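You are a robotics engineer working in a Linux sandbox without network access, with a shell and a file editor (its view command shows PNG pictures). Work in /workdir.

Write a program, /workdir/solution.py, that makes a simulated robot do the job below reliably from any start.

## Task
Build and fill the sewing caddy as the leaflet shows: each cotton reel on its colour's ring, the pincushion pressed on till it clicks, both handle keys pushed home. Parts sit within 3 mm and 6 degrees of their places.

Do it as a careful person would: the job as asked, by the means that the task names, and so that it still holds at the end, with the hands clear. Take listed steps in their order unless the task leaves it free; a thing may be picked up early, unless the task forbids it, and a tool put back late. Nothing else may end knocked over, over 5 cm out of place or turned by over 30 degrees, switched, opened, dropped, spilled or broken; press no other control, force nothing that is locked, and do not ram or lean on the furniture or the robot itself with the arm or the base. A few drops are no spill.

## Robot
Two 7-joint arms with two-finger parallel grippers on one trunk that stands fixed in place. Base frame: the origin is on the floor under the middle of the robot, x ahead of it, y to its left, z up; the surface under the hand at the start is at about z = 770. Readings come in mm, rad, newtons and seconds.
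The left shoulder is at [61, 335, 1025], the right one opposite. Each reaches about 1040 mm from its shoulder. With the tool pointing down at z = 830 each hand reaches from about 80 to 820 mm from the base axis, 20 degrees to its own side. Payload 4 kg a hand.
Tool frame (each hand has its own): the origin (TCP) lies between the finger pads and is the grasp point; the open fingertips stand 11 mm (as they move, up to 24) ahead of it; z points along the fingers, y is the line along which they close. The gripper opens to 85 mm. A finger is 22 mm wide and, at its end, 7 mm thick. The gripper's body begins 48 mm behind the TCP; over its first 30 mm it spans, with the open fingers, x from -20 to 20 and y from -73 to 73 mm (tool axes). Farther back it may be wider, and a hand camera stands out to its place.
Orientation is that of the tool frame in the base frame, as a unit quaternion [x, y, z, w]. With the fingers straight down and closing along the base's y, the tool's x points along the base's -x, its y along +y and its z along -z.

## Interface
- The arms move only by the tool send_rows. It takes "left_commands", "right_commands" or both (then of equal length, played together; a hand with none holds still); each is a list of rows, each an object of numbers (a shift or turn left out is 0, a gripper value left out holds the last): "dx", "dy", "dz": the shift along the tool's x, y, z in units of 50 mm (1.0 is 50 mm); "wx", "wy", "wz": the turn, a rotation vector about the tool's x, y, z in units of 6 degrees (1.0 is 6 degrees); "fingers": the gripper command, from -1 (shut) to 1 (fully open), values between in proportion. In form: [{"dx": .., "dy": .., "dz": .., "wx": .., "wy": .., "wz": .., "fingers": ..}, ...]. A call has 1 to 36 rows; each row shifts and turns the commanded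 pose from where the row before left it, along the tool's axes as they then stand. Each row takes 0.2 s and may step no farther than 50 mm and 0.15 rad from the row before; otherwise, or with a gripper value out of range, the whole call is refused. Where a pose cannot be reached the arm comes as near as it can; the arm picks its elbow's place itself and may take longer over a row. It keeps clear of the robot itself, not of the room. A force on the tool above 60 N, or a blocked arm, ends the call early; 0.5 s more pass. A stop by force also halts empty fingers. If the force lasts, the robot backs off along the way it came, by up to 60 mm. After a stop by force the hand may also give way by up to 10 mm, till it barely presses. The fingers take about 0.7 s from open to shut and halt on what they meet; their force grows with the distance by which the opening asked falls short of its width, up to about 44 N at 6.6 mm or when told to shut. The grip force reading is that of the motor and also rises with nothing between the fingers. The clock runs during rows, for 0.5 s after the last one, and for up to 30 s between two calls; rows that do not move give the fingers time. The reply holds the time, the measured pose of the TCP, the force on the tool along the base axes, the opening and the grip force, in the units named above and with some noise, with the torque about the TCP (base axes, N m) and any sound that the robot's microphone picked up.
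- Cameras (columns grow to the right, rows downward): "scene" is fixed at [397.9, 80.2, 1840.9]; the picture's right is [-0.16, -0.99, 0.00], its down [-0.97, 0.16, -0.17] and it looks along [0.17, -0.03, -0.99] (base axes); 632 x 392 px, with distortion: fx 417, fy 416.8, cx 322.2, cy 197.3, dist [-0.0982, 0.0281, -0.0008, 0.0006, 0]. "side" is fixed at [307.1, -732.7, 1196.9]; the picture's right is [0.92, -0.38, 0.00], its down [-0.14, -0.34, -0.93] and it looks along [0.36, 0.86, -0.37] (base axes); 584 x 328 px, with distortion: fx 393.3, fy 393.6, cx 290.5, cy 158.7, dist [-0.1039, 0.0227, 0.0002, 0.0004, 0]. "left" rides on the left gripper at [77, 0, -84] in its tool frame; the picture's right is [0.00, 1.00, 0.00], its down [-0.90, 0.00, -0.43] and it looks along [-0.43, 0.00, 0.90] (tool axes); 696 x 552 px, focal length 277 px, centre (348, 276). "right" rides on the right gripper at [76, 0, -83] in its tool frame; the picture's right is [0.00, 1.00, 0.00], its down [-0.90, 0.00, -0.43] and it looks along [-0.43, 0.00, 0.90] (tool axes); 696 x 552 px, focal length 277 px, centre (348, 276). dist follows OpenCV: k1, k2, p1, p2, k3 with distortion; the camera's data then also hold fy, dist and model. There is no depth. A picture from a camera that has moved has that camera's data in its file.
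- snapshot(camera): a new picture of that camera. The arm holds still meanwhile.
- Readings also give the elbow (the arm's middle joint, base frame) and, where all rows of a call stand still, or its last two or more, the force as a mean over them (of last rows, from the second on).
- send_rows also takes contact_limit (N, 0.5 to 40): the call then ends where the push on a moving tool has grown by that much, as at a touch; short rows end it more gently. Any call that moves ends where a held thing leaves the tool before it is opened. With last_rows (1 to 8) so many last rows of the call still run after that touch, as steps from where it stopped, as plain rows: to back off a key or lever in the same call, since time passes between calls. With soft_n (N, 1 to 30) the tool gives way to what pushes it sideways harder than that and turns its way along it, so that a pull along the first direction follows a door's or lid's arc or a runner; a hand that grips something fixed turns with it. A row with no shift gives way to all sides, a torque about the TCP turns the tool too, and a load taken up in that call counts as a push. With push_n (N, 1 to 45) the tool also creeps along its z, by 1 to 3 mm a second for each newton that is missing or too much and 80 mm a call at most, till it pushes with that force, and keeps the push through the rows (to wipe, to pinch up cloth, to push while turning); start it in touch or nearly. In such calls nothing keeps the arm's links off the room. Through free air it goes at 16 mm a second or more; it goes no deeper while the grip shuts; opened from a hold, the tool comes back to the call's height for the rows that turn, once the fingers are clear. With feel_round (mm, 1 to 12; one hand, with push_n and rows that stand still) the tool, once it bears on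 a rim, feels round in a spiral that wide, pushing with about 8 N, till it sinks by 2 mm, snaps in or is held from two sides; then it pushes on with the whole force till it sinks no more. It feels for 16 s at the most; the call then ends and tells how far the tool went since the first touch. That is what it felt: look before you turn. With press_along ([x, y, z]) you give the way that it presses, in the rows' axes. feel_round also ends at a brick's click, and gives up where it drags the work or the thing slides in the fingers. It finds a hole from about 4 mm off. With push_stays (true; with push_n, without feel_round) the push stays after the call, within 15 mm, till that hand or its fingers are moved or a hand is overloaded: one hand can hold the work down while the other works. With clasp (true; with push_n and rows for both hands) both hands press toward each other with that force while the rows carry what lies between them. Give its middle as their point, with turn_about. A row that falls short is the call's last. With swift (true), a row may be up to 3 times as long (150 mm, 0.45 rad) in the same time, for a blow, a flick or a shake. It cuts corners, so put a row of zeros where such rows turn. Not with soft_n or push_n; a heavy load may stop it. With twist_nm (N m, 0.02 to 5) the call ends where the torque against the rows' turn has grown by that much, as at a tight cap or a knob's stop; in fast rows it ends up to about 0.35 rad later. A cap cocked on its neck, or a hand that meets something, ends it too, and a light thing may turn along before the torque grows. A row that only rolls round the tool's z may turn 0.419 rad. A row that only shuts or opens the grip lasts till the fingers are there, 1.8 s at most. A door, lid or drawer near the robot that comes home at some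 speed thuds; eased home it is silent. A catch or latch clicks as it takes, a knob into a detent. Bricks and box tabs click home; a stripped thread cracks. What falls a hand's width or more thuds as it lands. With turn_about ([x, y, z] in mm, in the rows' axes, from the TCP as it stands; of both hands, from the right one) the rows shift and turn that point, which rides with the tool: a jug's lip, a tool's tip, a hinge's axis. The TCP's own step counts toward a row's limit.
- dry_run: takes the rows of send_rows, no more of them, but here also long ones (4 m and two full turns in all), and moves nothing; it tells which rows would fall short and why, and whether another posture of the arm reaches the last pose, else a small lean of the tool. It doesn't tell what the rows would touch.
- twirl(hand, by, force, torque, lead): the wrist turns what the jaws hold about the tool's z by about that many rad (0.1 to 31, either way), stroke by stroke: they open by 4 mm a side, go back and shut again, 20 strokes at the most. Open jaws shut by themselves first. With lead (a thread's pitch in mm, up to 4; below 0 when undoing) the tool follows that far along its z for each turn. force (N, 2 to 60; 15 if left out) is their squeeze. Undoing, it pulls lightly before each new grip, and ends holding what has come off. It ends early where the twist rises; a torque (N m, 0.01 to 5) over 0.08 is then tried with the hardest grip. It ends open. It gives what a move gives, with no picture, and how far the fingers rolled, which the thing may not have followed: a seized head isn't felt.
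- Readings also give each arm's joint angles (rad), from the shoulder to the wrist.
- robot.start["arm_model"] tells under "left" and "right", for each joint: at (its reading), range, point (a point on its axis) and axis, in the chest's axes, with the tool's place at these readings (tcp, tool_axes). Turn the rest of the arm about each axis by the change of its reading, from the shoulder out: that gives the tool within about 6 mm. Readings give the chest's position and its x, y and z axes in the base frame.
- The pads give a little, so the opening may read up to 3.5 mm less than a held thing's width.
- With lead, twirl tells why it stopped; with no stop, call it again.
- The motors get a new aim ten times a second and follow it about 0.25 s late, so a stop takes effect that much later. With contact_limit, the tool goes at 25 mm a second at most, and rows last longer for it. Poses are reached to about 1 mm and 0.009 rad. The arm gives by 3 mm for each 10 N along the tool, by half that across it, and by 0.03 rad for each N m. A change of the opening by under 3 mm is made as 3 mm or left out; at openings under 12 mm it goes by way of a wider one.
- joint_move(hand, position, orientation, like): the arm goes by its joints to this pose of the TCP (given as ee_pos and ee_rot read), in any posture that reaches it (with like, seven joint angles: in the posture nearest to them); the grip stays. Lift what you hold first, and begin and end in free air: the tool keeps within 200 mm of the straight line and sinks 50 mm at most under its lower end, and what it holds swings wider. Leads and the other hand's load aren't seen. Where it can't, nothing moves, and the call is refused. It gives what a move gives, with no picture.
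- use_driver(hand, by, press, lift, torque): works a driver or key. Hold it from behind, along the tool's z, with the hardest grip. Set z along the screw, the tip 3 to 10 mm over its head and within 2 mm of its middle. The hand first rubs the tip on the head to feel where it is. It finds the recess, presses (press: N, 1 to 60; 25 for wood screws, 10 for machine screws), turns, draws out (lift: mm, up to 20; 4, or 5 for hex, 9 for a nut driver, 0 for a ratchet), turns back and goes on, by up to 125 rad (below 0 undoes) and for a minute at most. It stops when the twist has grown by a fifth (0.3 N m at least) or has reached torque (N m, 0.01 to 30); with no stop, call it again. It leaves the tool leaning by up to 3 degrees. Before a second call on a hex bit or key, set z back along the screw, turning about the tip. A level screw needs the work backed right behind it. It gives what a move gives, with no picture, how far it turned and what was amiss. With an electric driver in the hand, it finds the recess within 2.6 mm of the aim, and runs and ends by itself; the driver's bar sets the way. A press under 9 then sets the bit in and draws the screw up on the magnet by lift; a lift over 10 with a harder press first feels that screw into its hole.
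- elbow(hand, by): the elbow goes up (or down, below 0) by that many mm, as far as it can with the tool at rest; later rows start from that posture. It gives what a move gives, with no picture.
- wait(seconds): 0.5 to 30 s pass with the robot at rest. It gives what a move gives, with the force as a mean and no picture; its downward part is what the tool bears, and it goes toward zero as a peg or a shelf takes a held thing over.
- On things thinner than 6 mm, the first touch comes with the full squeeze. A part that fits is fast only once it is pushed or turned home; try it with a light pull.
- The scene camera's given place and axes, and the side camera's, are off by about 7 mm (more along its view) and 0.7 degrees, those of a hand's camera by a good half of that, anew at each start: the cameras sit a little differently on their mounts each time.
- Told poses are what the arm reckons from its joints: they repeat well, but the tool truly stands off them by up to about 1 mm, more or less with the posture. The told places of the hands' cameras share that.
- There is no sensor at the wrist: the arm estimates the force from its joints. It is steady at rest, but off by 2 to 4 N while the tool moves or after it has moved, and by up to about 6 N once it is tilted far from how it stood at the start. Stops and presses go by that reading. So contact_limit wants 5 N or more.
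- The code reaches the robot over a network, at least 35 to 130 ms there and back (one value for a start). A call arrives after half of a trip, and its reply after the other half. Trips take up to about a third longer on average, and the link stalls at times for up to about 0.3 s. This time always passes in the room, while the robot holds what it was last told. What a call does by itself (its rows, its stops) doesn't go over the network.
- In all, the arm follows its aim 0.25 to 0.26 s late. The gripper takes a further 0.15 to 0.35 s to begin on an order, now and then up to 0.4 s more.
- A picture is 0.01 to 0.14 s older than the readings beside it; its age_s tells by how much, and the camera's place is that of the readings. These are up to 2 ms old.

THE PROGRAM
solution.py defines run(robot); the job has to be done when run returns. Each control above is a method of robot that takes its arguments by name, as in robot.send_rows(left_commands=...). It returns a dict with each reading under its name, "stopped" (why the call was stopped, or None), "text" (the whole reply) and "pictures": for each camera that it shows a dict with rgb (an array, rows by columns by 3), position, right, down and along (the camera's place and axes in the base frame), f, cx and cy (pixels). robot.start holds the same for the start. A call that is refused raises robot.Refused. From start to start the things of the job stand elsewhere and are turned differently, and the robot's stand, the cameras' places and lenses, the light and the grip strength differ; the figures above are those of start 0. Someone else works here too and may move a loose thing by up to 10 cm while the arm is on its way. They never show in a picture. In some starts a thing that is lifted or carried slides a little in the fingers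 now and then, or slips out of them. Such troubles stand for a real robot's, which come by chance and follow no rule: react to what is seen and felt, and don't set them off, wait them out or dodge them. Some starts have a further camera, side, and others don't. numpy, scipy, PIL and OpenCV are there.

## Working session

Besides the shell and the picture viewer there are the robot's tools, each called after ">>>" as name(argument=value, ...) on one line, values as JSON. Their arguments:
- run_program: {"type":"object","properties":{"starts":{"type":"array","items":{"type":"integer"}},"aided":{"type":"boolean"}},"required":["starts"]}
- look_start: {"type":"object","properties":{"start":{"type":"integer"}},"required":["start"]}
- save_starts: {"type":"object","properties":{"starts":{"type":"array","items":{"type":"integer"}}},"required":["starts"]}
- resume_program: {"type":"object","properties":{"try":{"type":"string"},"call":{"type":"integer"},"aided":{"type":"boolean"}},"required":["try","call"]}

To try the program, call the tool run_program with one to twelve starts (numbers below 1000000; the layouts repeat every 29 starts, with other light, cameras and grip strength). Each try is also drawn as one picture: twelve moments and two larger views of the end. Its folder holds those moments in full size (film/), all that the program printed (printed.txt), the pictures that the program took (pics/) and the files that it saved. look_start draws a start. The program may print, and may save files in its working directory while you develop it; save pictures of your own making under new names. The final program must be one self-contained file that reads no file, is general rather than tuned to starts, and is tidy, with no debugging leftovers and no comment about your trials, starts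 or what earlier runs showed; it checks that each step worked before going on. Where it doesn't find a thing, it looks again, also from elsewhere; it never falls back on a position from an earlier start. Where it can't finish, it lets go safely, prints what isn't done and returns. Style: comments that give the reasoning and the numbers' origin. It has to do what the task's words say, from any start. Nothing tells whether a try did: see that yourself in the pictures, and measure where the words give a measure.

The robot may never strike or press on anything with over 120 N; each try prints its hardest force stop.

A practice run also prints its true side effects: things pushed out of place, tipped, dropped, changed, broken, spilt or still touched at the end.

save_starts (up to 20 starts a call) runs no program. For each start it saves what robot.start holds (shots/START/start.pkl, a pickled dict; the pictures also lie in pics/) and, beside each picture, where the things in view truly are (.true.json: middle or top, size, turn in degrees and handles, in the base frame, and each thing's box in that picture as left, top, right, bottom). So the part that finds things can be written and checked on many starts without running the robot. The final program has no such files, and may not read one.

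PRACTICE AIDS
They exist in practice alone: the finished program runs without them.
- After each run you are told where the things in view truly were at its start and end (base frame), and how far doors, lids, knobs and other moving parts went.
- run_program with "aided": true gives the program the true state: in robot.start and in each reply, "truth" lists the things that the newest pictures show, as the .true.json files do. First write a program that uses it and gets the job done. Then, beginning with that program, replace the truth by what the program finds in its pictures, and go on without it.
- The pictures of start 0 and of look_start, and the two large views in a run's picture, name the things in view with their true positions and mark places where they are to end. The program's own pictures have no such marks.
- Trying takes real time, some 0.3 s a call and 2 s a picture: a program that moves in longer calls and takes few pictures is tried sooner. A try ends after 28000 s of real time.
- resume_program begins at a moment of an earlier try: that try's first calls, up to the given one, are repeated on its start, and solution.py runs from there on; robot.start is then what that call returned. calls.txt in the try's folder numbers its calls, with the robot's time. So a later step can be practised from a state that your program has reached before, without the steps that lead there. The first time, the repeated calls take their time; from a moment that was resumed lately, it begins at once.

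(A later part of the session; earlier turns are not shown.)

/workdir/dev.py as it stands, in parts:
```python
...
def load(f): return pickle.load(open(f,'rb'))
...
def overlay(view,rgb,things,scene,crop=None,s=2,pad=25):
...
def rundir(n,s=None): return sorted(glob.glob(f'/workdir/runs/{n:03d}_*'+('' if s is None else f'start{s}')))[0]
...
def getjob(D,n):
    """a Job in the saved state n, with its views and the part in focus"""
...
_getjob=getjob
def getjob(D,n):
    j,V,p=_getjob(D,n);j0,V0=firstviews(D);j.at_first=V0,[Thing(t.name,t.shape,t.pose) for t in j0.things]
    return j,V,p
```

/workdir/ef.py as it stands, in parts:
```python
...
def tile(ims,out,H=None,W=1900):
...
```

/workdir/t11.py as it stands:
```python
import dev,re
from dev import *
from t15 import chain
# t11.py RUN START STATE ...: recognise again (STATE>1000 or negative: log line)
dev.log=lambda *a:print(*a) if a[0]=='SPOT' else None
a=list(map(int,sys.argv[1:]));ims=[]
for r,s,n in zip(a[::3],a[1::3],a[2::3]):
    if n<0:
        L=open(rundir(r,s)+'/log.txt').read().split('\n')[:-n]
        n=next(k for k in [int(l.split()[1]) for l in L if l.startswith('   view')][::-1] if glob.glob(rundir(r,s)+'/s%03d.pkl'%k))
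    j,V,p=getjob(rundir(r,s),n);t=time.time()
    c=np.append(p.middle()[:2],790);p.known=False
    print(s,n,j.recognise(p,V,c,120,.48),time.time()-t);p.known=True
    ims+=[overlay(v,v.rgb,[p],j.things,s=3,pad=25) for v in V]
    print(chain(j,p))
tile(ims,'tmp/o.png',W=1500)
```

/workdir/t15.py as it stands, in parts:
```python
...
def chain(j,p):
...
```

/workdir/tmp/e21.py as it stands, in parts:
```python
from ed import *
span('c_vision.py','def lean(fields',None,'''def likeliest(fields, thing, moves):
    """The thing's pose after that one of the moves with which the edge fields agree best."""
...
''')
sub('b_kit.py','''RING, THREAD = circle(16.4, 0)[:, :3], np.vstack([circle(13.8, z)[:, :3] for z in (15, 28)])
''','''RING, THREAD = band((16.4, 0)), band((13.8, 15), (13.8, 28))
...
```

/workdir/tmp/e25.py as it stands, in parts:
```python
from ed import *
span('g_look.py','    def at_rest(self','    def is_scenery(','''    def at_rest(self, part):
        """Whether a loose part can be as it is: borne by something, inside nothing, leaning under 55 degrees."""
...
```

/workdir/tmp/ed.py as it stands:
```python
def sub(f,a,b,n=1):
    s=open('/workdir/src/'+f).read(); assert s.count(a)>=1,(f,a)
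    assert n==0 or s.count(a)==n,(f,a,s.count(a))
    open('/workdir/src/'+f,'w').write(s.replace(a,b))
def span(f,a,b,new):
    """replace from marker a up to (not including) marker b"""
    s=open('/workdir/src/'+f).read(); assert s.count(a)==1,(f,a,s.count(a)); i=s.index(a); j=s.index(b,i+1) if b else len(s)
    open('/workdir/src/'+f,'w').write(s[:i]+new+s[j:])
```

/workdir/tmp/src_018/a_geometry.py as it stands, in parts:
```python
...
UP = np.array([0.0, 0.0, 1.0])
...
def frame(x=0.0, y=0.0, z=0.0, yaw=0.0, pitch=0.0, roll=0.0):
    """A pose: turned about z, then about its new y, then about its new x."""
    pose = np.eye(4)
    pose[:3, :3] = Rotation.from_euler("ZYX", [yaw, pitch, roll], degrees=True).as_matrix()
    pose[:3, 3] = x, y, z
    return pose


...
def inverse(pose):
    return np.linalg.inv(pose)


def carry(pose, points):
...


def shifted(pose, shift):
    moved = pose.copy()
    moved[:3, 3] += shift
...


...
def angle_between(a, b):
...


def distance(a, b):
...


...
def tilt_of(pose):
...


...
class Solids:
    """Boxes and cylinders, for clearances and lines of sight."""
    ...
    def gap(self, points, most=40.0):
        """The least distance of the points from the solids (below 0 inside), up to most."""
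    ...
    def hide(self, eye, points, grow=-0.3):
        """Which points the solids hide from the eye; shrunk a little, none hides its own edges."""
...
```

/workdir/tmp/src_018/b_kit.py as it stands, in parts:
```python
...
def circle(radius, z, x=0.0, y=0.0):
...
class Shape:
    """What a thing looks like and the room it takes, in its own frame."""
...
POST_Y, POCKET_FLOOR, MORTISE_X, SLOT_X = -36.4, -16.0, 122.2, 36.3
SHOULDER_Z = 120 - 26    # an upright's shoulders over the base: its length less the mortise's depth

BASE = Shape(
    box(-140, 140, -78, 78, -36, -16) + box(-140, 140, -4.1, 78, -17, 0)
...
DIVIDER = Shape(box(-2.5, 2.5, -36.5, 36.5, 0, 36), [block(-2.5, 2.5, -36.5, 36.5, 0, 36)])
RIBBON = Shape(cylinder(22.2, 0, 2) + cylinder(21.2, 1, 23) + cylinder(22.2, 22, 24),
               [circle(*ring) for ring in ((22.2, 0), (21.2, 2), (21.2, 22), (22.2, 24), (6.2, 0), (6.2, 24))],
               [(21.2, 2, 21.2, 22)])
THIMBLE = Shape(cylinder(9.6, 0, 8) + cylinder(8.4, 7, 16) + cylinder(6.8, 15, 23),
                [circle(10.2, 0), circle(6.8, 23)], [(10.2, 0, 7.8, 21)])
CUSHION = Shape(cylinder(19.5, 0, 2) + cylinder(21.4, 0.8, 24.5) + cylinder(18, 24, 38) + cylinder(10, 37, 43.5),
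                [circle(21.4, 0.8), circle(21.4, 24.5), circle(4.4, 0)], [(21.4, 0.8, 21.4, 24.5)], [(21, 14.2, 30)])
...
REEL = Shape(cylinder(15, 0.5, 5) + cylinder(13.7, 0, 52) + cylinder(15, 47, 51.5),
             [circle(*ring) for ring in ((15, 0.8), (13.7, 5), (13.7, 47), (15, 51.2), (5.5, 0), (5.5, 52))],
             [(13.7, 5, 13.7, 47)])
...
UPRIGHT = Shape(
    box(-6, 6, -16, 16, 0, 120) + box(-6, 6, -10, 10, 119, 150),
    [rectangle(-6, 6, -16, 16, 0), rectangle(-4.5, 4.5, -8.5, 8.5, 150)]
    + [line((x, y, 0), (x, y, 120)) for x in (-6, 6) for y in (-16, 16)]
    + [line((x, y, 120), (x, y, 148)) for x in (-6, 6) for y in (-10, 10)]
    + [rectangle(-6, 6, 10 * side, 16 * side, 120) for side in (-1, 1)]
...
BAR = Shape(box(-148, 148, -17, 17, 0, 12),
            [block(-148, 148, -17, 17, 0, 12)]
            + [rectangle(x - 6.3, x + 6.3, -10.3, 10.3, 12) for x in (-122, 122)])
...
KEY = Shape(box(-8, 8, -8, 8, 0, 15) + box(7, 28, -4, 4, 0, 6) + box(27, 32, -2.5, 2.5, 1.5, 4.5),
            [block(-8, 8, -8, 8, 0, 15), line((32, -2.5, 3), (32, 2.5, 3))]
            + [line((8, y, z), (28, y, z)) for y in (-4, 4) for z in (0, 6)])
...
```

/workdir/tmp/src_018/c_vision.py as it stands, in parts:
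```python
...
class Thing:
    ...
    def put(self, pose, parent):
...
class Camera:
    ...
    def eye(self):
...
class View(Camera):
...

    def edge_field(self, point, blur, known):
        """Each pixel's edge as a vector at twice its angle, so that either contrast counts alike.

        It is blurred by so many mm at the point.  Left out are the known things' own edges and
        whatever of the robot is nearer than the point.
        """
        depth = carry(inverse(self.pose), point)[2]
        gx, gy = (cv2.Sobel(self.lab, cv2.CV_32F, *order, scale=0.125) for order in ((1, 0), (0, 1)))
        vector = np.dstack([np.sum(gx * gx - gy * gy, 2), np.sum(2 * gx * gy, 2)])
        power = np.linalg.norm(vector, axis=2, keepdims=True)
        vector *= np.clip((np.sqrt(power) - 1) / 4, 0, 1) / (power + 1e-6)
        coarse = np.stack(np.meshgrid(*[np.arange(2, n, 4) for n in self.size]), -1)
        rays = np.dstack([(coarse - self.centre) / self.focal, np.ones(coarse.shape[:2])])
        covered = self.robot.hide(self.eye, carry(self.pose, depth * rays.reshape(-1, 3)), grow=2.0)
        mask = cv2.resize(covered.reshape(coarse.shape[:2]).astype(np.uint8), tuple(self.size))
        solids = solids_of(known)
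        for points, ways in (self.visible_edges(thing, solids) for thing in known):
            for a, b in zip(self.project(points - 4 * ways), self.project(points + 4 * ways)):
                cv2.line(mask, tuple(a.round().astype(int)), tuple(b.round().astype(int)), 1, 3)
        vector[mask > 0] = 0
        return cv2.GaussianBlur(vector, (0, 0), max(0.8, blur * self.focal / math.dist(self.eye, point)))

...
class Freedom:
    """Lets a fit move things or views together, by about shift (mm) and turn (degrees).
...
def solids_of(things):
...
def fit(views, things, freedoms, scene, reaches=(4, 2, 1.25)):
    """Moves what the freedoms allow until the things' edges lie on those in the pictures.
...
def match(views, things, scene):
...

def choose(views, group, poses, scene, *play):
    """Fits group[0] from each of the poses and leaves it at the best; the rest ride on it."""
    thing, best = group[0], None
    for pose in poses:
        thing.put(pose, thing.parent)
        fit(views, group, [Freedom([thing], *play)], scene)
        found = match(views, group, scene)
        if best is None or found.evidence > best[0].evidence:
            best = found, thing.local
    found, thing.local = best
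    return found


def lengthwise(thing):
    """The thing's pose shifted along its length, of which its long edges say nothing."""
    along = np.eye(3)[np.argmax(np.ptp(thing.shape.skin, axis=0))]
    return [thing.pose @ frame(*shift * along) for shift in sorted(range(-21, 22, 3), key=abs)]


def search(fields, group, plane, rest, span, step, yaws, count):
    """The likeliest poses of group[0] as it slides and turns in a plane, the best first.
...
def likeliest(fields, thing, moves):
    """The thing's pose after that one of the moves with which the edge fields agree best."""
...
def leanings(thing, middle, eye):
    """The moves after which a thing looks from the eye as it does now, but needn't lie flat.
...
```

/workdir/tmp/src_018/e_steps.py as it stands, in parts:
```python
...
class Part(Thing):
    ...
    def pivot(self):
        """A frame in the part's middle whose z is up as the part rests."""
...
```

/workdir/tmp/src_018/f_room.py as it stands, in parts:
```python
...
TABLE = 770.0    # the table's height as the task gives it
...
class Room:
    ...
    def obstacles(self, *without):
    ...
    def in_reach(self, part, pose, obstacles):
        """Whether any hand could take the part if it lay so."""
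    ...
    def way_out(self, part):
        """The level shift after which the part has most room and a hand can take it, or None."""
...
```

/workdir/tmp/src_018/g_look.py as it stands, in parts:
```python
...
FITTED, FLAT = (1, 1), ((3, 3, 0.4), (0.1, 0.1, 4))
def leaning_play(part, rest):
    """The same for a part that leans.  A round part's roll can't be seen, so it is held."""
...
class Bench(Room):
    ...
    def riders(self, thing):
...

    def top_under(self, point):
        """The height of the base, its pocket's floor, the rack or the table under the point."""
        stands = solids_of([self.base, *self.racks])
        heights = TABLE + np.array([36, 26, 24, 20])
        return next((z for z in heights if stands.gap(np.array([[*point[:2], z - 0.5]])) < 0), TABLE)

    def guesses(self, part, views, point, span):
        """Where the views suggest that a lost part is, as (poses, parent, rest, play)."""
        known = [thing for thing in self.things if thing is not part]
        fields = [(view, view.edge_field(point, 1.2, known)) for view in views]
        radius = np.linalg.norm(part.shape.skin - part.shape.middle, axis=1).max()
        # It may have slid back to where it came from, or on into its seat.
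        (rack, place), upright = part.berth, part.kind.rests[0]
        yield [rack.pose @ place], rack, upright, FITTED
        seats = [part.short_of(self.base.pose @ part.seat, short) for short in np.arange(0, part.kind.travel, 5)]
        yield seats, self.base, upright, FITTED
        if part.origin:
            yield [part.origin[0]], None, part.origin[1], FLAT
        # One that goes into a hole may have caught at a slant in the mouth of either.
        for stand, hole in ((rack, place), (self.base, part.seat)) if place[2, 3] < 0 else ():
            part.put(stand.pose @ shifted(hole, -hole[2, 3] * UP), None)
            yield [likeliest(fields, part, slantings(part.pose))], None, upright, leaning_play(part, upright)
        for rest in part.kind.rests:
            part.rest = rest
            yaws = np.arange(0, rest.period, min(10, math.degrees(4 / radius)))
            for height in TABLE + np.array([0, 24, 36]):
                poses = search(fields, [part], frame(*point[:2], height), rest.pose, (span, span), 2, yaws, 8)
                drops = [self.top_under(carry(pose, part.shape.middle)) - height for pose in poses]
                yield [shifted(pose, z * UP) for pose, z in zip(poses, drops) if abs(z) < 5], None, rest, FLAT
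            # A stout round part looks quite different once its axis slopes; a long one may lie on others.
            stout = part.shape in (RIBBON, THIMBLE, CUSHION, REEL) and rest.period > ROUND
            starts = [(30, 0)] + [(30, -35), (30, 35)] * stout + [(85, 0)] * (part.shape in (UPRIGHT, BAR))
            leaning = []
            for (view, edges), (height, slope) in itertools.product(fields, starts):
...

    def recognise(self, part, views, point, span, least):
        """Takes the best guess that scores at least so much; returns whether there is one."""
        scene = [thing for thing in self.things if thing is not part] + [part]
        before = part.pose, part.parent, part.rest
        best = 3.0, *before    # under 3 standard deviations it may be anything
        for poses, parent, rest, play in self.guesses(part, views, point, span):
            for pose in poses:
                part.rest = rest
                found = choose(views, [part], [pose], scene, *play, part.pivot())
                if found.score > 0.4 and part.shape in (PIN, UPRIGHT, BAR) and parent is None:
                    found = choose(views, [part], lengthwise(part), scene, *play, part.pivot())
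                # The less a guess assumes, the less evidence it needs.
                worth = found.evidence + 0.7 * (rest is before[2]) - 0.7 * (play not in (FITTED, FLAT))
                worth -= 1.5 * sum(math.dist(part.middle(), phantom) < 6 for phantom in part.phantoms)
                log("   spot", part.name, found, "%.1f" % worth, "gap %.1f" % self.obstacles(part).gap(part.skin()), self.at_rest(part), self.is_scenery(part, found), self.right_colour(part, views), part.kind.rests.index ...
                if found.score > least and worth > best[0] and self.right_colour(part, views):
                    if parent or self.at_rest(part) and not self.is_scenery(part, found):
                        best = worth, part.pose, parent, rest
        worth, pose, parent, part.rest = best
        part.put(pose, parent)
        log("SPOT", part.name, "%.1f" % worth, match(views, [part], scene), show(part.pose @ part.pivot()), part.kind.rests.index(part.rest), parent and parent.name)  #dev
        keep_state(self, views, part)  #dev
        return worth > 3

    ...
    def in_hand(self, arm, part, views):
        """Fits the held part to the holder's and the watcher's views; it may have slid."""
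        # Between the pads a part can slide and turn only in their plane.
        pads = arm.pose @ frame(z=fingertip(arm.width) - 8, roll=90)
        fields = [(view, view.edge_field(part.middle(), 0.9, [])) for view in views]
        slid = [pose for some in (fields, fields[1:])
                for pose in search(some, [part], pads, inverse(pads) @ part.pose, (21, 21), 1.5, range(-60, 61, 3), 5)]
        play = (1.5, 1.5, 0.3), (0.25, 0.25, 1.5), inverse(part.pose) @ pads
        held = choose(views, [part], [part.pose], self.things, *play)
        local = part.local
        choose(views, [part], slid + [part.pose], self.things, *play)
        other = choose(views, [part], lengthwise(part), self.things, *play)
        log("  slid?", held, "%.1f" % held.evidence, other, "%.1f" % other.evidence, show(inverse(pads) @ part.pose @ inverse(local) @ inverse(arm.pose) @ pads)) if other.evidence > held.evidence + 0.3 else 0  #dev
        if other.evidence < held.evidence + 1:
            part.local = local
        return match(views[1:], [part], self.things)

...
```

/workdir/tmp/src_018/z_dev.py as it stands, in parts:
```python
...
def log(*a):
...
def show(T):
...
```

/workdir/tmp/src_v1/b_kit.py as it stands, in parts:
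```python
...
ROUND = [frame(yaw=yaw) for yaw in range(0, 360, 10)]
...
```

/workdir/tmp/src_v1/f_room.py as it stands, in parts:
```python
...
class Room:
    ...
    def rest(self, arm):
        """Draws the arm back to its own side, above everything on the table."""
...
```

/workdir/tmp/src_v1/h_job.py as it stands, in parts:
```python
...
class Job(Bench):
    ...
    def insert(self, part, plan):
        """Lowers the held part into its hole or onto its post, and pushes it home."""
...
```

```bash
cd /workdir/tmp; cat > e19.py <<'EOF'
from ed import *
span('c_vision.py','def choose(','def lengthwise','''def choose(views, group, poses, scene, *play, doubt=lambda: 0):
    """Fits group[0] from each of the poses and leaves it at the best; the rest ride on it.

    The doubt is how much evidence to take off for its pose as it has just been fitted.
    """
    thing, fits = group[0], []
    for pose in poses:
        thing.put(pose, thing.parent)
        fit(views, group, [Freedom([thing], *play)], scene)
        found = match(views, group, scene)
        fits.append((found.evidence - doubt(), found, thing.local))
    _, found, thing.local = max(fits, key=lambda entry: entry[0])
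    return found


''')
span('g_look.py','''        local = part.local
        choose(views, [part], slid''','''        return match(views[1:], [part], self.things)''','''        local, grip = part.local, inverse(part.pose) @ pads

        def doubt():
            # A small part has few edges, and somewhere among the fingers' they may fit by chance.
            now = inverse(part.pose) @ pads
            return angle_between(grip, now) / 15 + distance(grip, now) / 12

        choose(views, [part], slid + [part.pose], self.things, *play, doubt=doubt)
        other = choose(views, [part], lengthwise(part), self.things, *play, doubt=doubt)
        log("  slid?", held, "%.1f" % held.evidence, other, "%.1f" % other.evidence, show(inverse(pads) @ part.pose @ inverse(local) @ inverse(arm.pose) @ pads)) if other.evidence > held.evidence + 0.3 else 0  #dev
        if other.evidence - doubt() < held.evidence + 1:
            part.local = local
''')
sub('c_vision.py','''    def edge_field(self, point, blur, known):''','''    def edge_field(self, point, blur, known, screens=Solids()):''')
sub('c_vision.py','''        It is blurred by so many mm at the point.  Left out are the known things' own edges and
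        whatever of the robot is nearer than the point.
''','''        It is blurred by so many mm at the point.  Left out are the known things' own edges,
        whatever of the robot is nearer than the point, and the screens from 20 mm over it.
''')
span('c_vision.py','''        rays = np.dstack([(coarse''','''        mask = cv2.resize''','''        rays = np.dstack([(coarse - self.centre) / self.focal, np.ones(coarse.shape[:2])])
        rays = rays.reshape(-1, 3) @ self.pose[:3, :3].T
        down = (self.eye[2] - point[2] - 20) / np.maximum(-rays[:, 2:], 0.1)
        covered = self.robot.hide(self.eye, self.eye + depth * rays, grow=2.0) | screens.hide(self.eye, self.eye + down * rays)
''')
sub('g_look.py','view.edge_field(point, 1.2, known))','view.edge_field(point, 1.2, known, self.fixed))')
span('g_look.py','''            for height in TABLE + np.array([0, 24, 36]):''','''    def recognise''','''            for height in TABLE + np.array([0, 24, 36] + [BAR_TOP] * (part.shape is KEY)):
                poses = search(fields, [part], frame(*point[:2], height), rest.pose, (span, span), 2, yaws, 8)
                drops = [self.top_under(carry(pose, part.shape.middle), height) - height for pose in poses]
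                yield [shifted(pose, z * UP) for pose, z in zip(poses, drops) if abs(z) < 5], None, rest, FLAT
            # As (height, slope, roll): a stout round part looks quite different once its axis slopes,
            # a flat one once it is rolled onto an edge, and a long one may lie on top of others.
            starts = [(30, 0, 0)] + [(85, 0, 0)] * (part.shape in (UPRIGHT, BAR))
            if rest.period > ROUND and part.shape in (RIBBON, THIMBLE, CUSHION, REEL):
                starts += [(30, -35, 0), (30, 35, 0)]
            if not rest.pose[2, 2] > 0.9 and part.shape in (DIVIDER, UPRIGHT) or part.shape is BAR:
                starts += [(40, 0, -30), (40, 0, 30)]
            leaning = []
            for (view, edges), (height, slope, roll) in itertools.product(fields, starts):
                plane, sloping = frame(*point[:2], TABLE + height), frame(pitch=slope, roll=roll) @ rest.pose
                for pose in search([(view, edges)], [part], plane, sloping, (span, span), 2, yaws, 3):
                    part.put(pose, None)
                    middle = pose @ part.pivot() @ frame(roll=-roll)
                    leaning.append(likeliest(fields, part, leanings(part, middle, view.eye)))
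            yield leaning, None, rest, leaning_play(part, rest)

''')
span('g_look.py','    def top_under','    def guesses','''    def top_under(self, point, height):
        """The height of the handle, base, pocket's floor, rack or table under the point at about that height."""
        stands = solids_of([self.base, *self.racks] + [part for part in self.riders(self.base) if part.shape is BAR])
        heights = [z for z in TABLE + np.array([BAR_TOP, 36, 26, 24, 20]) if z < height + 40]
        return next((z for z in heights if stands.gap(np.array([[*point[:2], z - 0.5]])) < 0), TABLE)

''')
sub('b_kit.py','''less the mortise's depth
''','''less the mortise's depth
BAR_TOP = 36 + SHOULDER_Z + 12    # the handle's top over the table
''')
sub('b_kit.py','''                [circle(10.2, 0), circle(6.8, 23)], [(10.2, 0, 7.8, 21)])''','''                [circle(10.3, 0), circle(8.4, 0), circle(6.5, 23)], [(9.8, 2, 7.2, 21)])''')
EOF
python3 e19.py; cd ..; grep -n "def hide" -A32 src/a_geometry.py; grep -n "class Solids" -A16 src/a_geometry.py; timeout 500 python3 t11.py 18 73 119
```

```text
138:    def hide(self, eye, points, grow=-0.3):
139-        """Which points the solids hide from the eye; shrunk a little, none hides its own edges."""
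140-        hidden = np.zeros(len(points), bool)
141-        rays = points - eye
142-        lengths = np.linalg.norm(rays, axis=1)
143-        rays = rays / lengths[:, None]
144-        for pose, half, is_round in zip(self.poses, self.halves + grow, self.rounds):
145-            offset = pose[:3, 3] - eye
146-            passing = np.flatnonzero(offset @ offset - (rays @ offset) ** 2 < half @ half)
147-            if not len(passing):
148-                continue
149-            start, ways = -offset @ pose[:3, :3], rays[passing] @ pose[:3, :3] + 1e-9
150-            first, last = (-half - start) / ways, (half - start) / ways
151-            enter, leave = np.minimum(first, last).max(1), np.maximum(first, last).min(1)
152-            if is_round:
153-                a, b = np.sum(ways[:, :2] ** 2, 1), ways[:, :2] @ start[:2]
154-                root = np.sqrt(np.maximum(b * b - a * (start[:2] @ start[:2] - half[0] ** 2), 0))
155-                enter, leave = np.maximum(enter, (-b - root) / a), np.minimum(leave, (root - b) / a)
156-            hidden[passing] |= (enter < leave) & (enter > 0) & (enter < lengths[passing])
157-        return hidden
158-
159-    def skin(self, spacing):
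160-        """Points on the surfaces; large solids get fewer."""
161-        points = []
162-        for pose, half, is_round in zip(self.poses, self.halves, self.rounds):
163-            step = max(spacing, np.sort(half)[1] / 2)
164-            ticks = [np.linspace(-h, h, math.ceil(2 * h / step) + 1) for h in half]
165-            grid = np.stack(np.meshgrid(*ticks), -1).reshape(-1, 3)
166-            grid = grid[np.any(np.abs(grid) > half - 1e-6, 1)]
167-            if is_round:
168-                grid[:, :2] = unit(grid[:, :2]) * np.abs(grid[:, :2]).max(1, keepdims=True)
169-            points.append(carry(pose, grid))
170-        return np.vstack(points)
104:class Solids:
105-    """Boxes and cylinders, for clearances and lines of sight."""
106-
107-    def __init__(self, poses=(), halves=(), rounds=()):
108-        self.poses = np.array(poses, float).reshape(-1, 4, 4)
109-        self.halves = np.array(halves, float).reshape(-1, 3)
110-        self.rounds = np.array(rounds, bool)
111-
112-    def __add__(self, other):
113-        return Solids(np.concatenate([self.poses, other.poses]),
114-                      np.concatenate([self.halves, other.halves]),
115-                      np.concatenate([self.rounds, other.rounds]))
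116-
117-    def at(self, pose):
118-        return Solids(pose @ self.poses, self.halves, self.rounds)
119-
120-    def gap(self, points, most=40.0):
SPOT upright 27.5 0.78/549 (684.07 133.92 820.55 | -105.22 -0.27 39.17) 1 None
73 119 True 75.46473860740662
(['NONE(None)'], 6.319581508636475)
```

View /workdir/tmp/o.png

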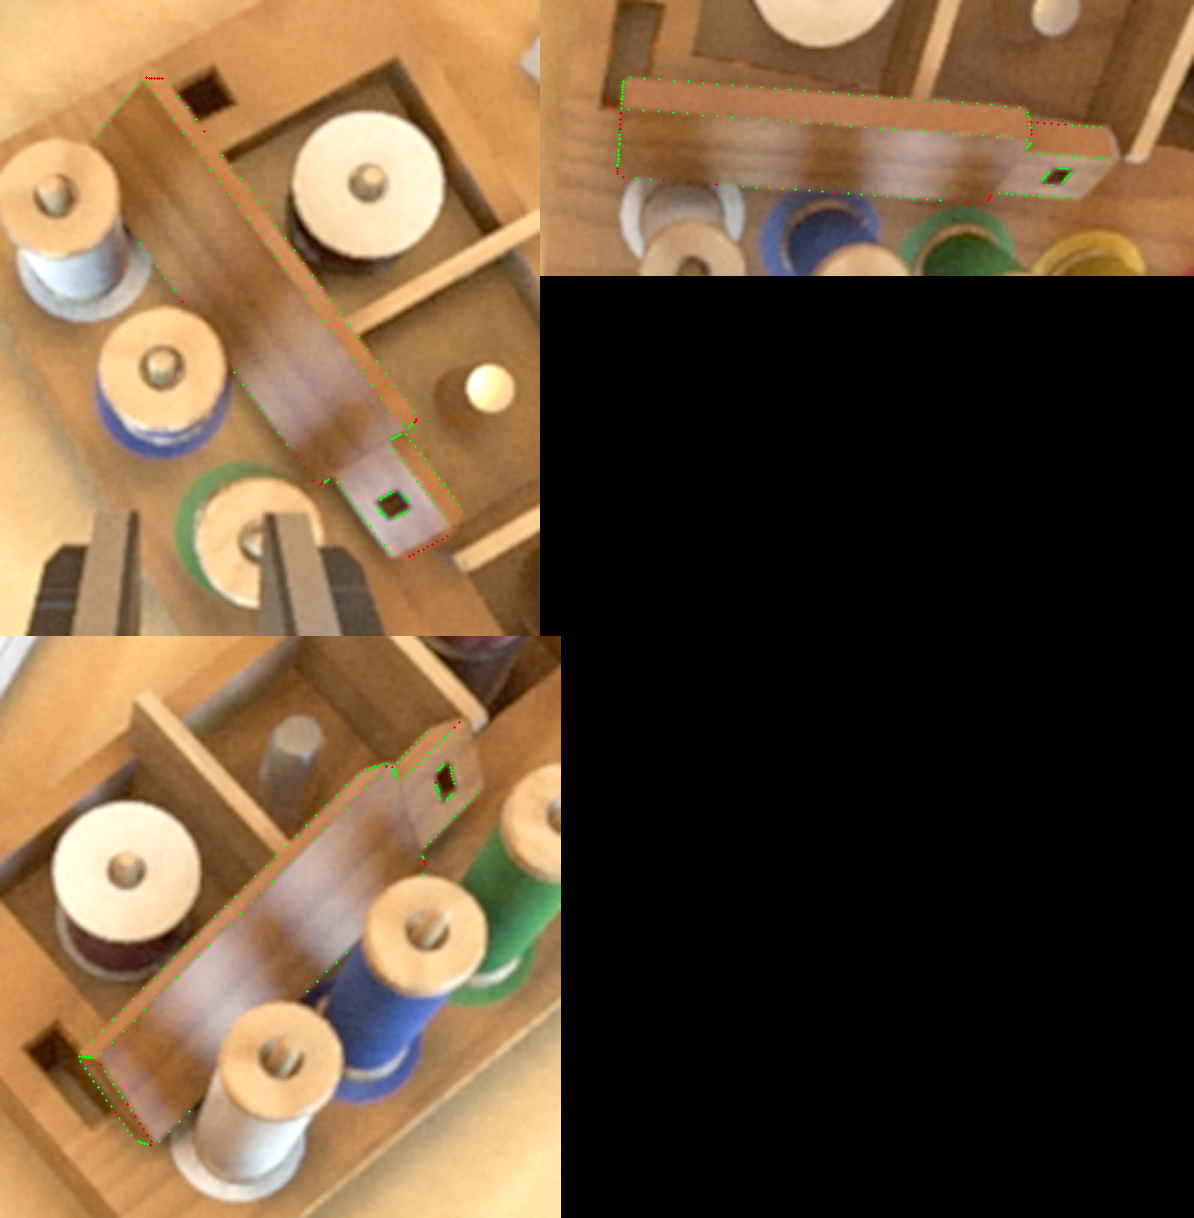

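```bash
cd /workdir; cat t15.py t18.py
```

```text
# t15.py RUN START STATE ...: follow the planner's chain of relays
import dev
from dev import *
dev.log=lambda *a:None
def chain(j,p):
    out=[];t=time.time()
    for _ in range(5):
        pl=j.plan(p,p.pose,p.rest,j.seating(p)) or j.plan_relay(p)
        if not pl: b=j.blocker(p);out.append(f'NONE({b and b.name})');break
        la=pl.target.landings[pl.arm,pl.grasp]
        out.append('%s w%g p%g %.0f>%.0f c%.0f r%d%s'%(pl.arm.side[0],pl.grasp.width,pl.grasp.play,tilt_of(pl.pick@pl.grasp.pose),tilt_of(la.goal@pl.grasp.pose),pl.cost,p.kind.rests.index(pl.target.rest),' SEAT s%g'%la.short if pl.target.seated else ' @%.0f,%.0f'%tuple(la.goal[:2,3])))
        if pl.target.seated: break
        p.put(la.goal,None);p.rest=pl.target.rest
    return out,time.time()-t
if __name__=='__main__':
  a=list(map(int,sys.argv[1:]))
  for r,s,n in zip(a[::3],a[1::3],a[2::3]):
    if n>1000:
        L=open(rundir(r,s)+'/log.txt').read().split('\n')[:n]
        n=next(k for k in [int(l.split()[1]) for l in L if l.startswith('   view')][::-1] if glob.glob(rundir(r,s)+'/s%03d.pkl'%k))
    j,V,p=getjob(rundir(r,s),n);p.known=True
    print(s,n,p.name,p.kind.rests.index(p.rest),*chain(j,p))
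import dev,re
from dev import *
from t15 import chain
dev.log=lambda *a:None
for f in sorted(glob.glob('runs/01[3-7]_*/log.txt')):
    D='/workdir/'+f[:-8];seen=set()
    for l in open(f):
        m=re.match(r'TROUBLE no hand can take the (.*) as it lies call (\d+)',l)
        if m and 'start57' not in D:
            try: j,V,_=getjob(D,-int(m[2]))
            except Exception as e: print(D,e);continue
            j0,V0=firstviews(D);j0.arms=j.arms;j.fixed=box(200,1500,-1200,1200,0,TABLE)+j0.leaflet(V0)
            P=[p for p in j.parts if p.name==m[1] and not p.known] or [p for p in j.parts if p.name==m[1] and p.parent is None]
            if not P: continue
            p=P[0];key=tuple((p.middle()/10).round())
            if key in seen: continue
            seen.add(key);p.known=True;t=time.time()
            w=j.way_out(p)
            print(D[-11:],m[2],p.name,p.kind.rests.index(p.rest),show(p.pose@p.pivot()),'reach',j.in_reach(p,p.pose,j.obstacles(p)),'way',w,'%.0fs'%(time.time()-t),flush=True)
            if w is not None:
                top = frame(*p.middle()[:2], p.skin()[:, 2].max())
                try: a,pose=j.handle(p,[top @ frame(yaw=yaw) for yaw in range(0, 360, 15)],grasps([0], 0, 0, 0, tilts=range(-10, 21, 5)), w);print('   ',a.side,tilt_of(pose),heading_of(pose))
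                except Trouble as e: print('   ',e)
```

```bash
cd /workdir; cat > tmp/u6.py <<'EOF'
import sys; sys.path.insert(0,'/workdir')
import dev
from dev import *
from t15 import chain
dev.log=lambda *a:None
j,V,p=getjob(rundir(18,73),119);p.known=True
p.rest=p.kind.rests[1]
piv=frame(684.07,133.92,820.55,-105.22,-0.27,39.17)
pose=piv@inverse(p.pivot())
def aw(tool_pose):
    tilt = tilt_of(tool_pose)
    return ((tilt - 12) / 20) ** 2 if -56 < tilt < 81 and abs(tool_pose[2, 1]) < 0.85 else math.inf
dev.awkwardness=aw
for k,flip in ((1,0),(2,0),(2,180)):
    p.rest=p.kind.rests[k];p.put(pose@frame(yaw=flip),None)
    print(k,flip,show(p.pose@p.pivot()),j.in_reach(p,p.pose,j.obstacles(p)),j.way_out(p),chain(j,p))
EOF
timeout 500 python3 tmp/u6.py; grep -n "def tilt_of" -B12 -A8 src/a_geometry.py
```

```text
1 0 (684.07 133.92 820.55 | -105.22 -0.27 39.17) False None (['NONE(None)'], 31.362929344177246)
2 0 (684.07 133.92 820.55 | -105.22 -0.27 -50.83) False None (['NONE(None)'], 10.131076574325562)
2 180 (684.07 133.92 820.55 | -105.22 -0.27 129.17) False None (['NONE(None)'], 5.6284284591674805)
86-def tool(heading, tilt, place=(0, 0, 0)):
87-    """A hand with its closing axis level and its camera on the side that heading names.
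88-
89-    With tilt 0 the fingers point straight down; a positive tilt swings them toward the heading.
90-    """
91-    return frame(*place, yaw=heading, pitch=-tilt, roll=180)
92-
93-
94-def heading_of(pose):
95-    return math.degrees(math.atan2(pose[0, 1], -pose[1, 1]))
96-
97-
98:def tilt_of(pose):
99-    return math.degrees(math.atan2(pose[2, 0], -pose[2, 2]))
100-
101-
102-# ---------------------------------------------------------------- solids
103-
104-class Solids:
105-    """Boxes and cylinders, for clearances and lines of sight."""
106-
```

```bash
cd /workdir/tmp; cat > e20.py <<'EOF'
from ed import *
span('g_look.py','''            starts = [(30, 0, 0)] + [(85''','''            leaning = []''','''            starts, lying = [(30, 0, 0)] + [(85, 0, 0)] * (part.shape in (UPRIGHT, BAR)), abs(rest.pose[2, 2]) < 0.5
            if lying and part.shape in (RIBBON, THIMBLE, CUSHION, REEL):
                starts += [(30, -35, 0), (30, 35, 0)]
            if lying and part.shape in (DIVIDER, UPRIGHT) or part.shape is BAR:
                starts += [(40, 0, -30), (40, 0, 30)]
''')
EOF
python3 e20.py; cd ..; cat > tmp/u7.py <<'EOF'
import sys; sys.path.insert(0,'/workdir')
import dev
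from dev import *
from collections import defaultdict
old=Shape(THIMBLE.solids,[circle(10.2, 0), circle(6.8, 23)], [(10.2, 0, 7.8, 21)])
alt=Shape(THIMBLE.solids,[circle(10.3, 0),circle(8.4,0), circle(6.8, 23)], [(10.0, 1, 7.7, 21)])
R=defaultdict(list)
for D in sorted(glob.glob('/workdir/runs/016_*')):
    for f in sorted(glob.glob(D+'/s0*.pkl')):
        d=load(f)
        if d['things'][d['part']][0]!='thimble': continue
        j,V,p=dev._getjob(D,int(f[-7:-4]));p.known=True
        par=d['things'][d['part']][3];where='hand' if isinstance(par,str) else 'base' if par==0 else 'rack' if par else 'loose'
        pose=p.pose;row=[]
        for sh in (old,THIMBLE,alt):
            p.shape=sh;m=choose(V,[p],[pose],j.things,(1.5,1.5,1.5 if where!='rack' else .2),(.3,.3,.3))
            dl=(inverse(pose)@p.pose)[:3,3];row+=[m.score,m.count,np.hypot(*dl[:2]),dl[2]]
        R[where].append(row)
for k,v in R.items():
    v=np.array(v);print(k,len(v),'mean',v.mean(0),'\n  min',v.min(0),'\n  max',v.max(0))
EOF
timeout 500 python3 tmp/u7.py
```

```text
rack 24 mean [ 0.627 38.583  0.029 -0.009  0.685 34.292  0.217 -0.002  0.604 37.792  0.079 -0.011] 
  min [ 0.445 29.     0.001 -0.032  0.499 28.     0.069 -0.036  0.455 29.     0.005 -0.032] 
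  max [ 0.788 48.     0.101  0.013  0.807 38.     0.491  0.036  0.744 46.     0.256  0.009]
hand 12 mean [ 0.723 47.25   0.05  -0.009  0.672 45.833  0.315  0.397  0.705 47.583  0.066  0.068] 
  min [ 0.593 39.     0.013 -0.081  0.516 39.     0.124 -0.157  0.594 40.     0.016 -0.031] 
  max [ 0.802 55.     0.092  0.073  0.752 51.     0.813  1.301  0.791 56.     0.129  0.153]
base 12 mean [ 0.718 74.333  0.109 -0.025  0.712 60.583  0.238  0.214  0.689 71.333  0.124 -0.018] 
  min [ 0.602 47.     0.018 -0.934  0.591 32.     0.09  -0.186  0.581 42.     0.024 -0.96 ] 
  max [ 0.801 88.     0.493  0.438  0.828 70.     0.59   1.133  0.78  84.     0.482  0.382]
```

```bash
cd /workdir/tmp; python3 -c "
from ed import *
sub('b_kit.py','circle(6.5, 23)], [(9.8, 2, 7.2, 21)])','circle(6.6, 23)], [(9.9, 1.5, 7.6, 21)])')"; cd ..; (timeout 550 python3 t11.py 18 77 42 18 77 94 &  timeout 550 python3 tmp/u7.py | grep mean; wait)
```

```text
rack 24 mean [ 0.627 38.583  0.029 -0.009  0.665 36.958  0.156 -0.007  0.604 37.792  0.079 -0.011] 
hand 12 mean [ 0.723 47.25   0.05  -0.009  0.708 47.917  0.256  0.322  0.705 47.583  0.066  0.068] 
base 12 mean [ 0.718 74.333  0.109 -0.025  0.703 68.5    0.176  0.097  0.689 71.333  0.124 -0.018] 
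SPOT thimble 7.6 0.54/166 (485.52 -259.68 802.50 | 129.72 -3.29 0.31) 1 None
77 42 True 20.987053394317627
(['r w19 p10 7>10 c3 r1 @466,150', 'l w19 p10 -50>46 c21 r0 SEAT s8'], 7.020359754562378)
SPOT thimble 8.1 0.60/135 (375.86 -135.63 782.17 | -0.09 4.29 -4.79) 2 None
77 94 True 19.212212562561035
(['r w20 p10 -48>39 c16 r1 @460,129', 'l w19 p10 -50>46 c22 r0 SEAT s8'], 4.246898651123047)
```

```bash
cd /workdir; D=$(ls -d runs/018_*start69); grep -n "SPOT\|TROUBLE\|slid?\|=====\|^   view" $D/log.txt | awk '/===== key/{f=1} f' | cut -c1-150 | head -70
```

```text
897:===== key
900:   view 153 left
904:   view 154 left
917:TROUBLE the key slipped out of the left hand call 577
920:   view 155 left
922:   view 156 left
924:   view 157 left
933:SPOT key 13.3 0.62/271 (441.85 235.59 777.07 | -140.41 -0.95 -5.41) 0 None
937:   view 158 left
941:   view 159 left
950:   view 160 left
951:   view 161 right
952:  slid? 0.41/75 2.3 0.53/47 4.0 (-6.18 4.00 0.28 | -55.60 0.05 -0.11)
955:   view 162 left
956:   view 163 right
957:  slid? 0.25/50 -0.9 0.58/87 6.6 (4.85 4.62 -0.20 | 56.72 -0.01 -0.01)
959:   view 164 left
960:   view 165 right
963:   view 166 left
964:   view 167 right
965:  slid? 0.40/79 2.2 0.48/84 4.1 (1.16 -0.54 -0.03 | 4.30 0.05 -0.01)
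969:   view 168 left
970:   view 169 right
973:   view 170 left
974:   view 171 right
980:   view 172 left
981:   view 173 right
982:  slid? 0.47/83 3.9 0.55/49 4.3 (-6.25 4.07 0.05 | -53.98 -0.02 -0.03)
985:   view 174 left
986:   view 175 right
987:  slid? 0.55/66 5.0 0.74/35 6.6 (-24.21 -6.68 -0.00 | -58.80 -0.04 -0.06)
990:   view 176 left
991:   view 177 right
992:  slid? 0.41/61 2.1 0.52/54 4.1 (-7.27 2.79 0.38 | 31.81 0.03 -0.04)
994:TROUBLE there is no place to put the key call 625
998:===== key
1001:   view 178 left
1005:   view 179 left
1018:TROUBLE the key slipped out of the left hand call 640
1021:   view 180 left
1023:   view 181 left
1026:   view 182 left
1031:SPOT key 15.0 0.64/288 (566.61 399.30 804.13 | -1.10 -0.01 -0.00) 0 None
1034:   view 183 left
1037:   view 184 left
1046:   view 185 left
1047:   view 186 right
1048:  slid? 0.53/128 6.5 0.65/114 9.4 (-2.75 3.31 -0.02 | 1.26 -0.09 0.01)
1060:   view 187 right
1061:   view 188 left
1075:   view 189 right
1076:   view 190 left
1078:===== key
1082:   view 191 right
1084:TROUBLE the key isn't where it was call 687
1088:   view 192 left
1090:   view 193 left
1093:   view 194 left
1101:SPOT key 3.0 0.12/207 (604.25 120.66 921.88 | 69.11 28.23 0.27) 0 None
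1127:SPOT key 3.0 0.12/207 (604.25 120.66 921.88 | 69.11 28.23 0.27) 0 None
1130:   view 195 left
1132:   view 196 left
1135:   view 197 left
1144:SPOT key 3.0 0.15/112 (604.25 120.66 921.88 | 69.11 28.23 0.27) 0 None
1152:SPOT key 4.6 0.48/146 (534.58 -72.12 811.09 | -111.99 7.32 -3.76) 2 None
1155:TROUBLE no hand can take the key as it lies call 704
1156:===== key
1159:   view 198 left
1161:   view 199 left
1163:   view 200 left
```

```bash
cd /workdir; cat > tmp/u8.py <<'EOF'
import sys; sys.path.insert(0,'/workdir')
import dev
from dev import *
D=rundir(18,69);ims=[]
for n in (160,166,170,172,174,176):
    j,V,p=dev._getjob(D,n);p.known=True
    ims+=[overlay(v,v.rgb,[p],j.things,s=3,pad=30) for v in V]
tile(ims,'tmp/o2.png',W=1500)
EOF
python3 tmp/u8.py; sed -n 940,994p runs/018_*start69/log.txt | grep -v "view" | cut -c1-210; timeout 500 python3 t11.py 18 69 192
```

```text
   . 589 l 0 {'elbow': 98} [452.5 241.9 822.2]  F [-0.4  1.4 -1. ] w 25.9 0.0 room 61 elb 27 q [ 0.5  0.5  0.2  2.   0.1  0.6 -1.1] t 1145.9 2059 
   . 591 l 3 {'contact_limit': 10} [451.8 241.4 802.1] err [0.2 0.2 0.4] 0.14 F [-0.2  1.5 -0.4] w 25.9 0.0 room 49 elb 26 q [ 0.5  0.6  0.2  2.   0.1  0.6 -1.1] t 1147.6 2062 
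   . 592 l 1 {'contact_limit': 8} [451.3 240.8 797.5] err [-0.3 -0.4 -0.2] 0.14 F [-0.7  2.1 -0.1] w 25.9 0.1 room 47 elb 27 q [ 0.5  0.6  0.2  2.   0.1  0.5 -1.1] t 1148.4 2062 
   . 593 l 1  [451.2 240.9 797.6]  F [-0.7  2.1 -0.1] w 16.0 30.9 room 47 elb 27 q [ 0.5  0.6  0.2  2.   0.1  0.5 -1.1] t 1149.5 2063 
GRIP key 16.0 [-0.44 -0.28 -0.15]
   . 594 l 5  [451.2 240.9 822.7] err [0.  0.  0.1] 0.00 F [-0.2  1.9 -1.5] w 16.0 30.9 room 61 elb 25 q [ 0.5  0.5  0.2  2.   0.1  0.6 -1.1] t 1151.1 2065 
   . 595 l 30  [591.4  89.1 968.4] err [ 0.6 -0.5 -1. ] 0.12 F [-0.7  1.2 -0.6] w 16.0 31.0 room 60 elb 64 q [ 0.1  0.8 -0.4  1.1  0.1  1.3  1.5] t 1157.8 2075 
   . 596 r 5  [592.1 -42.5 993.6] err [ 0.1 -0.4 -0.2] 0.18 F [-1.5  2.4 -2.8] w 36.5 0.1 room 66 elb 39 q [ 0.   0.7 -0.2  1.4 -0.7  1.1  1.8] t 1159.6 2078 
  slid? 0.41/75 2.3 0.53/47 4.0 (-6.18 4.00 0.28 | -55.60 0.05 -0.11)
line_up key base (562.48 12.59 806.05 | 69.28 0.12 0.30) [0.79/262, 0.76/196] held (-7.00 4.43 -0.00 | -53.51 -0.02 -0.11) [0.33/24, 0.75/23]
   . 599 l 20  [419.2 141.  832.8] err [-0.8  1.2  0.3] 0.33 F [-0.3  2.2  0.9] w 16.0 30.3 room 57 elb 31 q [ 0.8  0.9 -0.1  1.5  0.6  1.4  0.4] t 1166.2 2092 
  slid? 0.25/50 -0.9 0.58/87 6.6 (4.85 4.62 -0.20 | 56.72 -0.01 -0.01)
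line_up key base (562.48 12.59 806.05 | 69.28 0.12 0.30) [0.43/65, 0.40/174] held (5.64 4.53 -0.15 | 56.00 0.02 0.00) [0.73/52, 0.36/35]
line_up key base (562.48 12.59 806.05 | 69.28 0.12 0.30) [0.37/65, 0.41/174] held (0.04 -0.10 0.01 | -0.22 0.03 0.01) [0.74/52, 0.42/34]
   . 604 l 17  [592.4  87.1 970.1] err [ 0.7 -0.6 -0.5] 0.27 F [-0.3  1.7 -0.9] w 16.0 30.3 room 57 elb 69 q [ 0.1  0.8 -0.5  1.   0.1  1.4  1.5] t 1173.3 2111 
  slid? 0.40/79 2.2 0.48/84 4.1 (1.16 -0.54 -0.03 | 4.30 0.05 -0.01)
line_up key base (562.17 12.65 806.31 | 69.18 0.16 0.28) [0.79/249, 0.77/174] held (2.82 -2.10 -0.32 | 5.94 -0.02 -0.03) [0.52/56, 0.40/28]
   . 607 r 19  [466.6  50.3 997.2] err [ 0.  -0.4  0.1] 0.20 F [-0.3  2.1 -1.1] w 36.5 0.0 room 46 elb 72 q [ 1.5  0.4  0.7  2.   0.8  0.3 -1.4] t 1181.0 2125 
   . 608 r 0 {'elbow': 72} [466.6  50.7 997.6]  F [ 0.5  2.1 -1.4] w 36.5 0.1 room 46 elb 20 q [ 1.2  0.3  0.2  1.9  1.1  0.5 -1.6] t 1182.7 2126 
line_up key base (561.86 12.88 806.36 | 69.19 0.14 0.34) [0.80/249, 0.80/233] held (-0.72 0.87 0.03 | -0.33 0.03 -0.01) [0.61/56, 0.36/9]
   . 611 r 35  [ 506.2  -59.1 1111.2] err [-0.7 -0.3  0. ] 0.15 F [-0.8  1.5 -2.8] w 36.5 0.0 room 34 elb 6 q [ 0.4  0.1  0.3  2.  -1.2  0.8 -1.4] t 1192.2 2141 
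line_up key base (561.93 12.87 806.25 | 69.18 0.12 0.35) [0.76/254, 0.82/120] held (0.16 -0.13 -0.04 | 0.08 0.04 -0.02) [0.54/56, 0.34/27]
   . 614 l 2  [593.3  91.  968.5] err [0.4 0.2 0.2] 0.17 F [-1.   1.9 -1.6] w 16.0 30.8 room 57 elb 76 q [ 0.   0.8 -0.5  1.1  0.   1.3  1.5] t 1194.7 2147 
   . 615 l 0 {'elbow': 76} [593.3  91.  968.6]  F [-0.5  1.5 -0.5] w 16.0 30.9 room 57 elb 57 q [ 0.1  0.8 -0.4  1.1 -0.1  1.3  1.6] t 1195.8 2149 
   . 616 r 36  [ 585.7  -43.  1110.7] err [ -6.9  -0.9 115.7] 17.67 F [ 0.6  4.3 -0.8] w 36.5 0.0 room 81 elb 26 q [ 0.1  0.4 -0.2  1.3 -0.5  1.1  1.2] t 1204.0 2160 
   . 617 r 8  [591.9 -41.9 994. ]  F [-1.4  3.3 -0.8] w 36.5 0.1 room 66 elb 56 q [-0.1  0.7 -0.3  1.4 -0.7  1.   1.7] t 1206.2 2162 
  slid? 0.47/83 3.9 0.55/49 4.3 (-6.25 4.07 0.05 | -53.98 -0.02 -0.03)
line_up key base (562.31 12.59 806.15 | 69.12 0.18 0.24) [0.78/261, 0.78/195] held (0.29 -0.40 -0.04 | 0.02 0.01 -0.01) [0.53/56, 0.34/27]
   . 620 r 19  [466.2  50.9 996. ] err [-0.5 -1.3  0.5] 0.38 F [ 0.1  1.5 -0.4] w 36.5 0.2 room 47 elb 62 q [ 1.5  0.4  0.6  2.   0.9  0.4 -1.5] t 1213.6 2176 
  slid? 0.55/66 5.0 0.74/35 6.6 (-24.21 -6.68 -0.00 | -58.80 -0.04 -0.06)
line_up key base (562.41 12.54 806.19 | 69.12 0.17 0.22) [0.80/261, 0.78/231] held (-23.69 -5.25 0.07 | -59.58 -0.02 -0.04) [0.94/25, 0.26/10]
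   . 623 r 35  [ 512.4  -45.2 1112.6] err [ 0.2 -0.7 -0.4] 0.51 F [-0.6  2.  -1.2] w 36.5 0.1 room 43 elb 17 q [ 0.6  0.1  0.4  2.  -1.3  0.8 -1.4] t 1222.8 2191 
  slid? 0.41/61 2.1 0.52/54 4.1 (-7.27 2.79 0.38 | 31.81 0.03 -0.04)
line_up key base (562.35 12.55 806.22 | 69.13 0.16 0.23) [0.79/261, 0.82/113] held (-6.98 2.68 0.47 | 31.50 0.04 -0.04) [0.34/37, 0.93/17]
TROUBLE there is no place to put the key call 625
SPOT key 10.3 0.57/211 (594.90 97.56 918.95 | 68.13 -0.00 -0.02) 0 None
69 192 True 24.921576023101807
(['r w16 p10 15>15 c2 r0 SEAT s12'], 0.18529105186462402)
```

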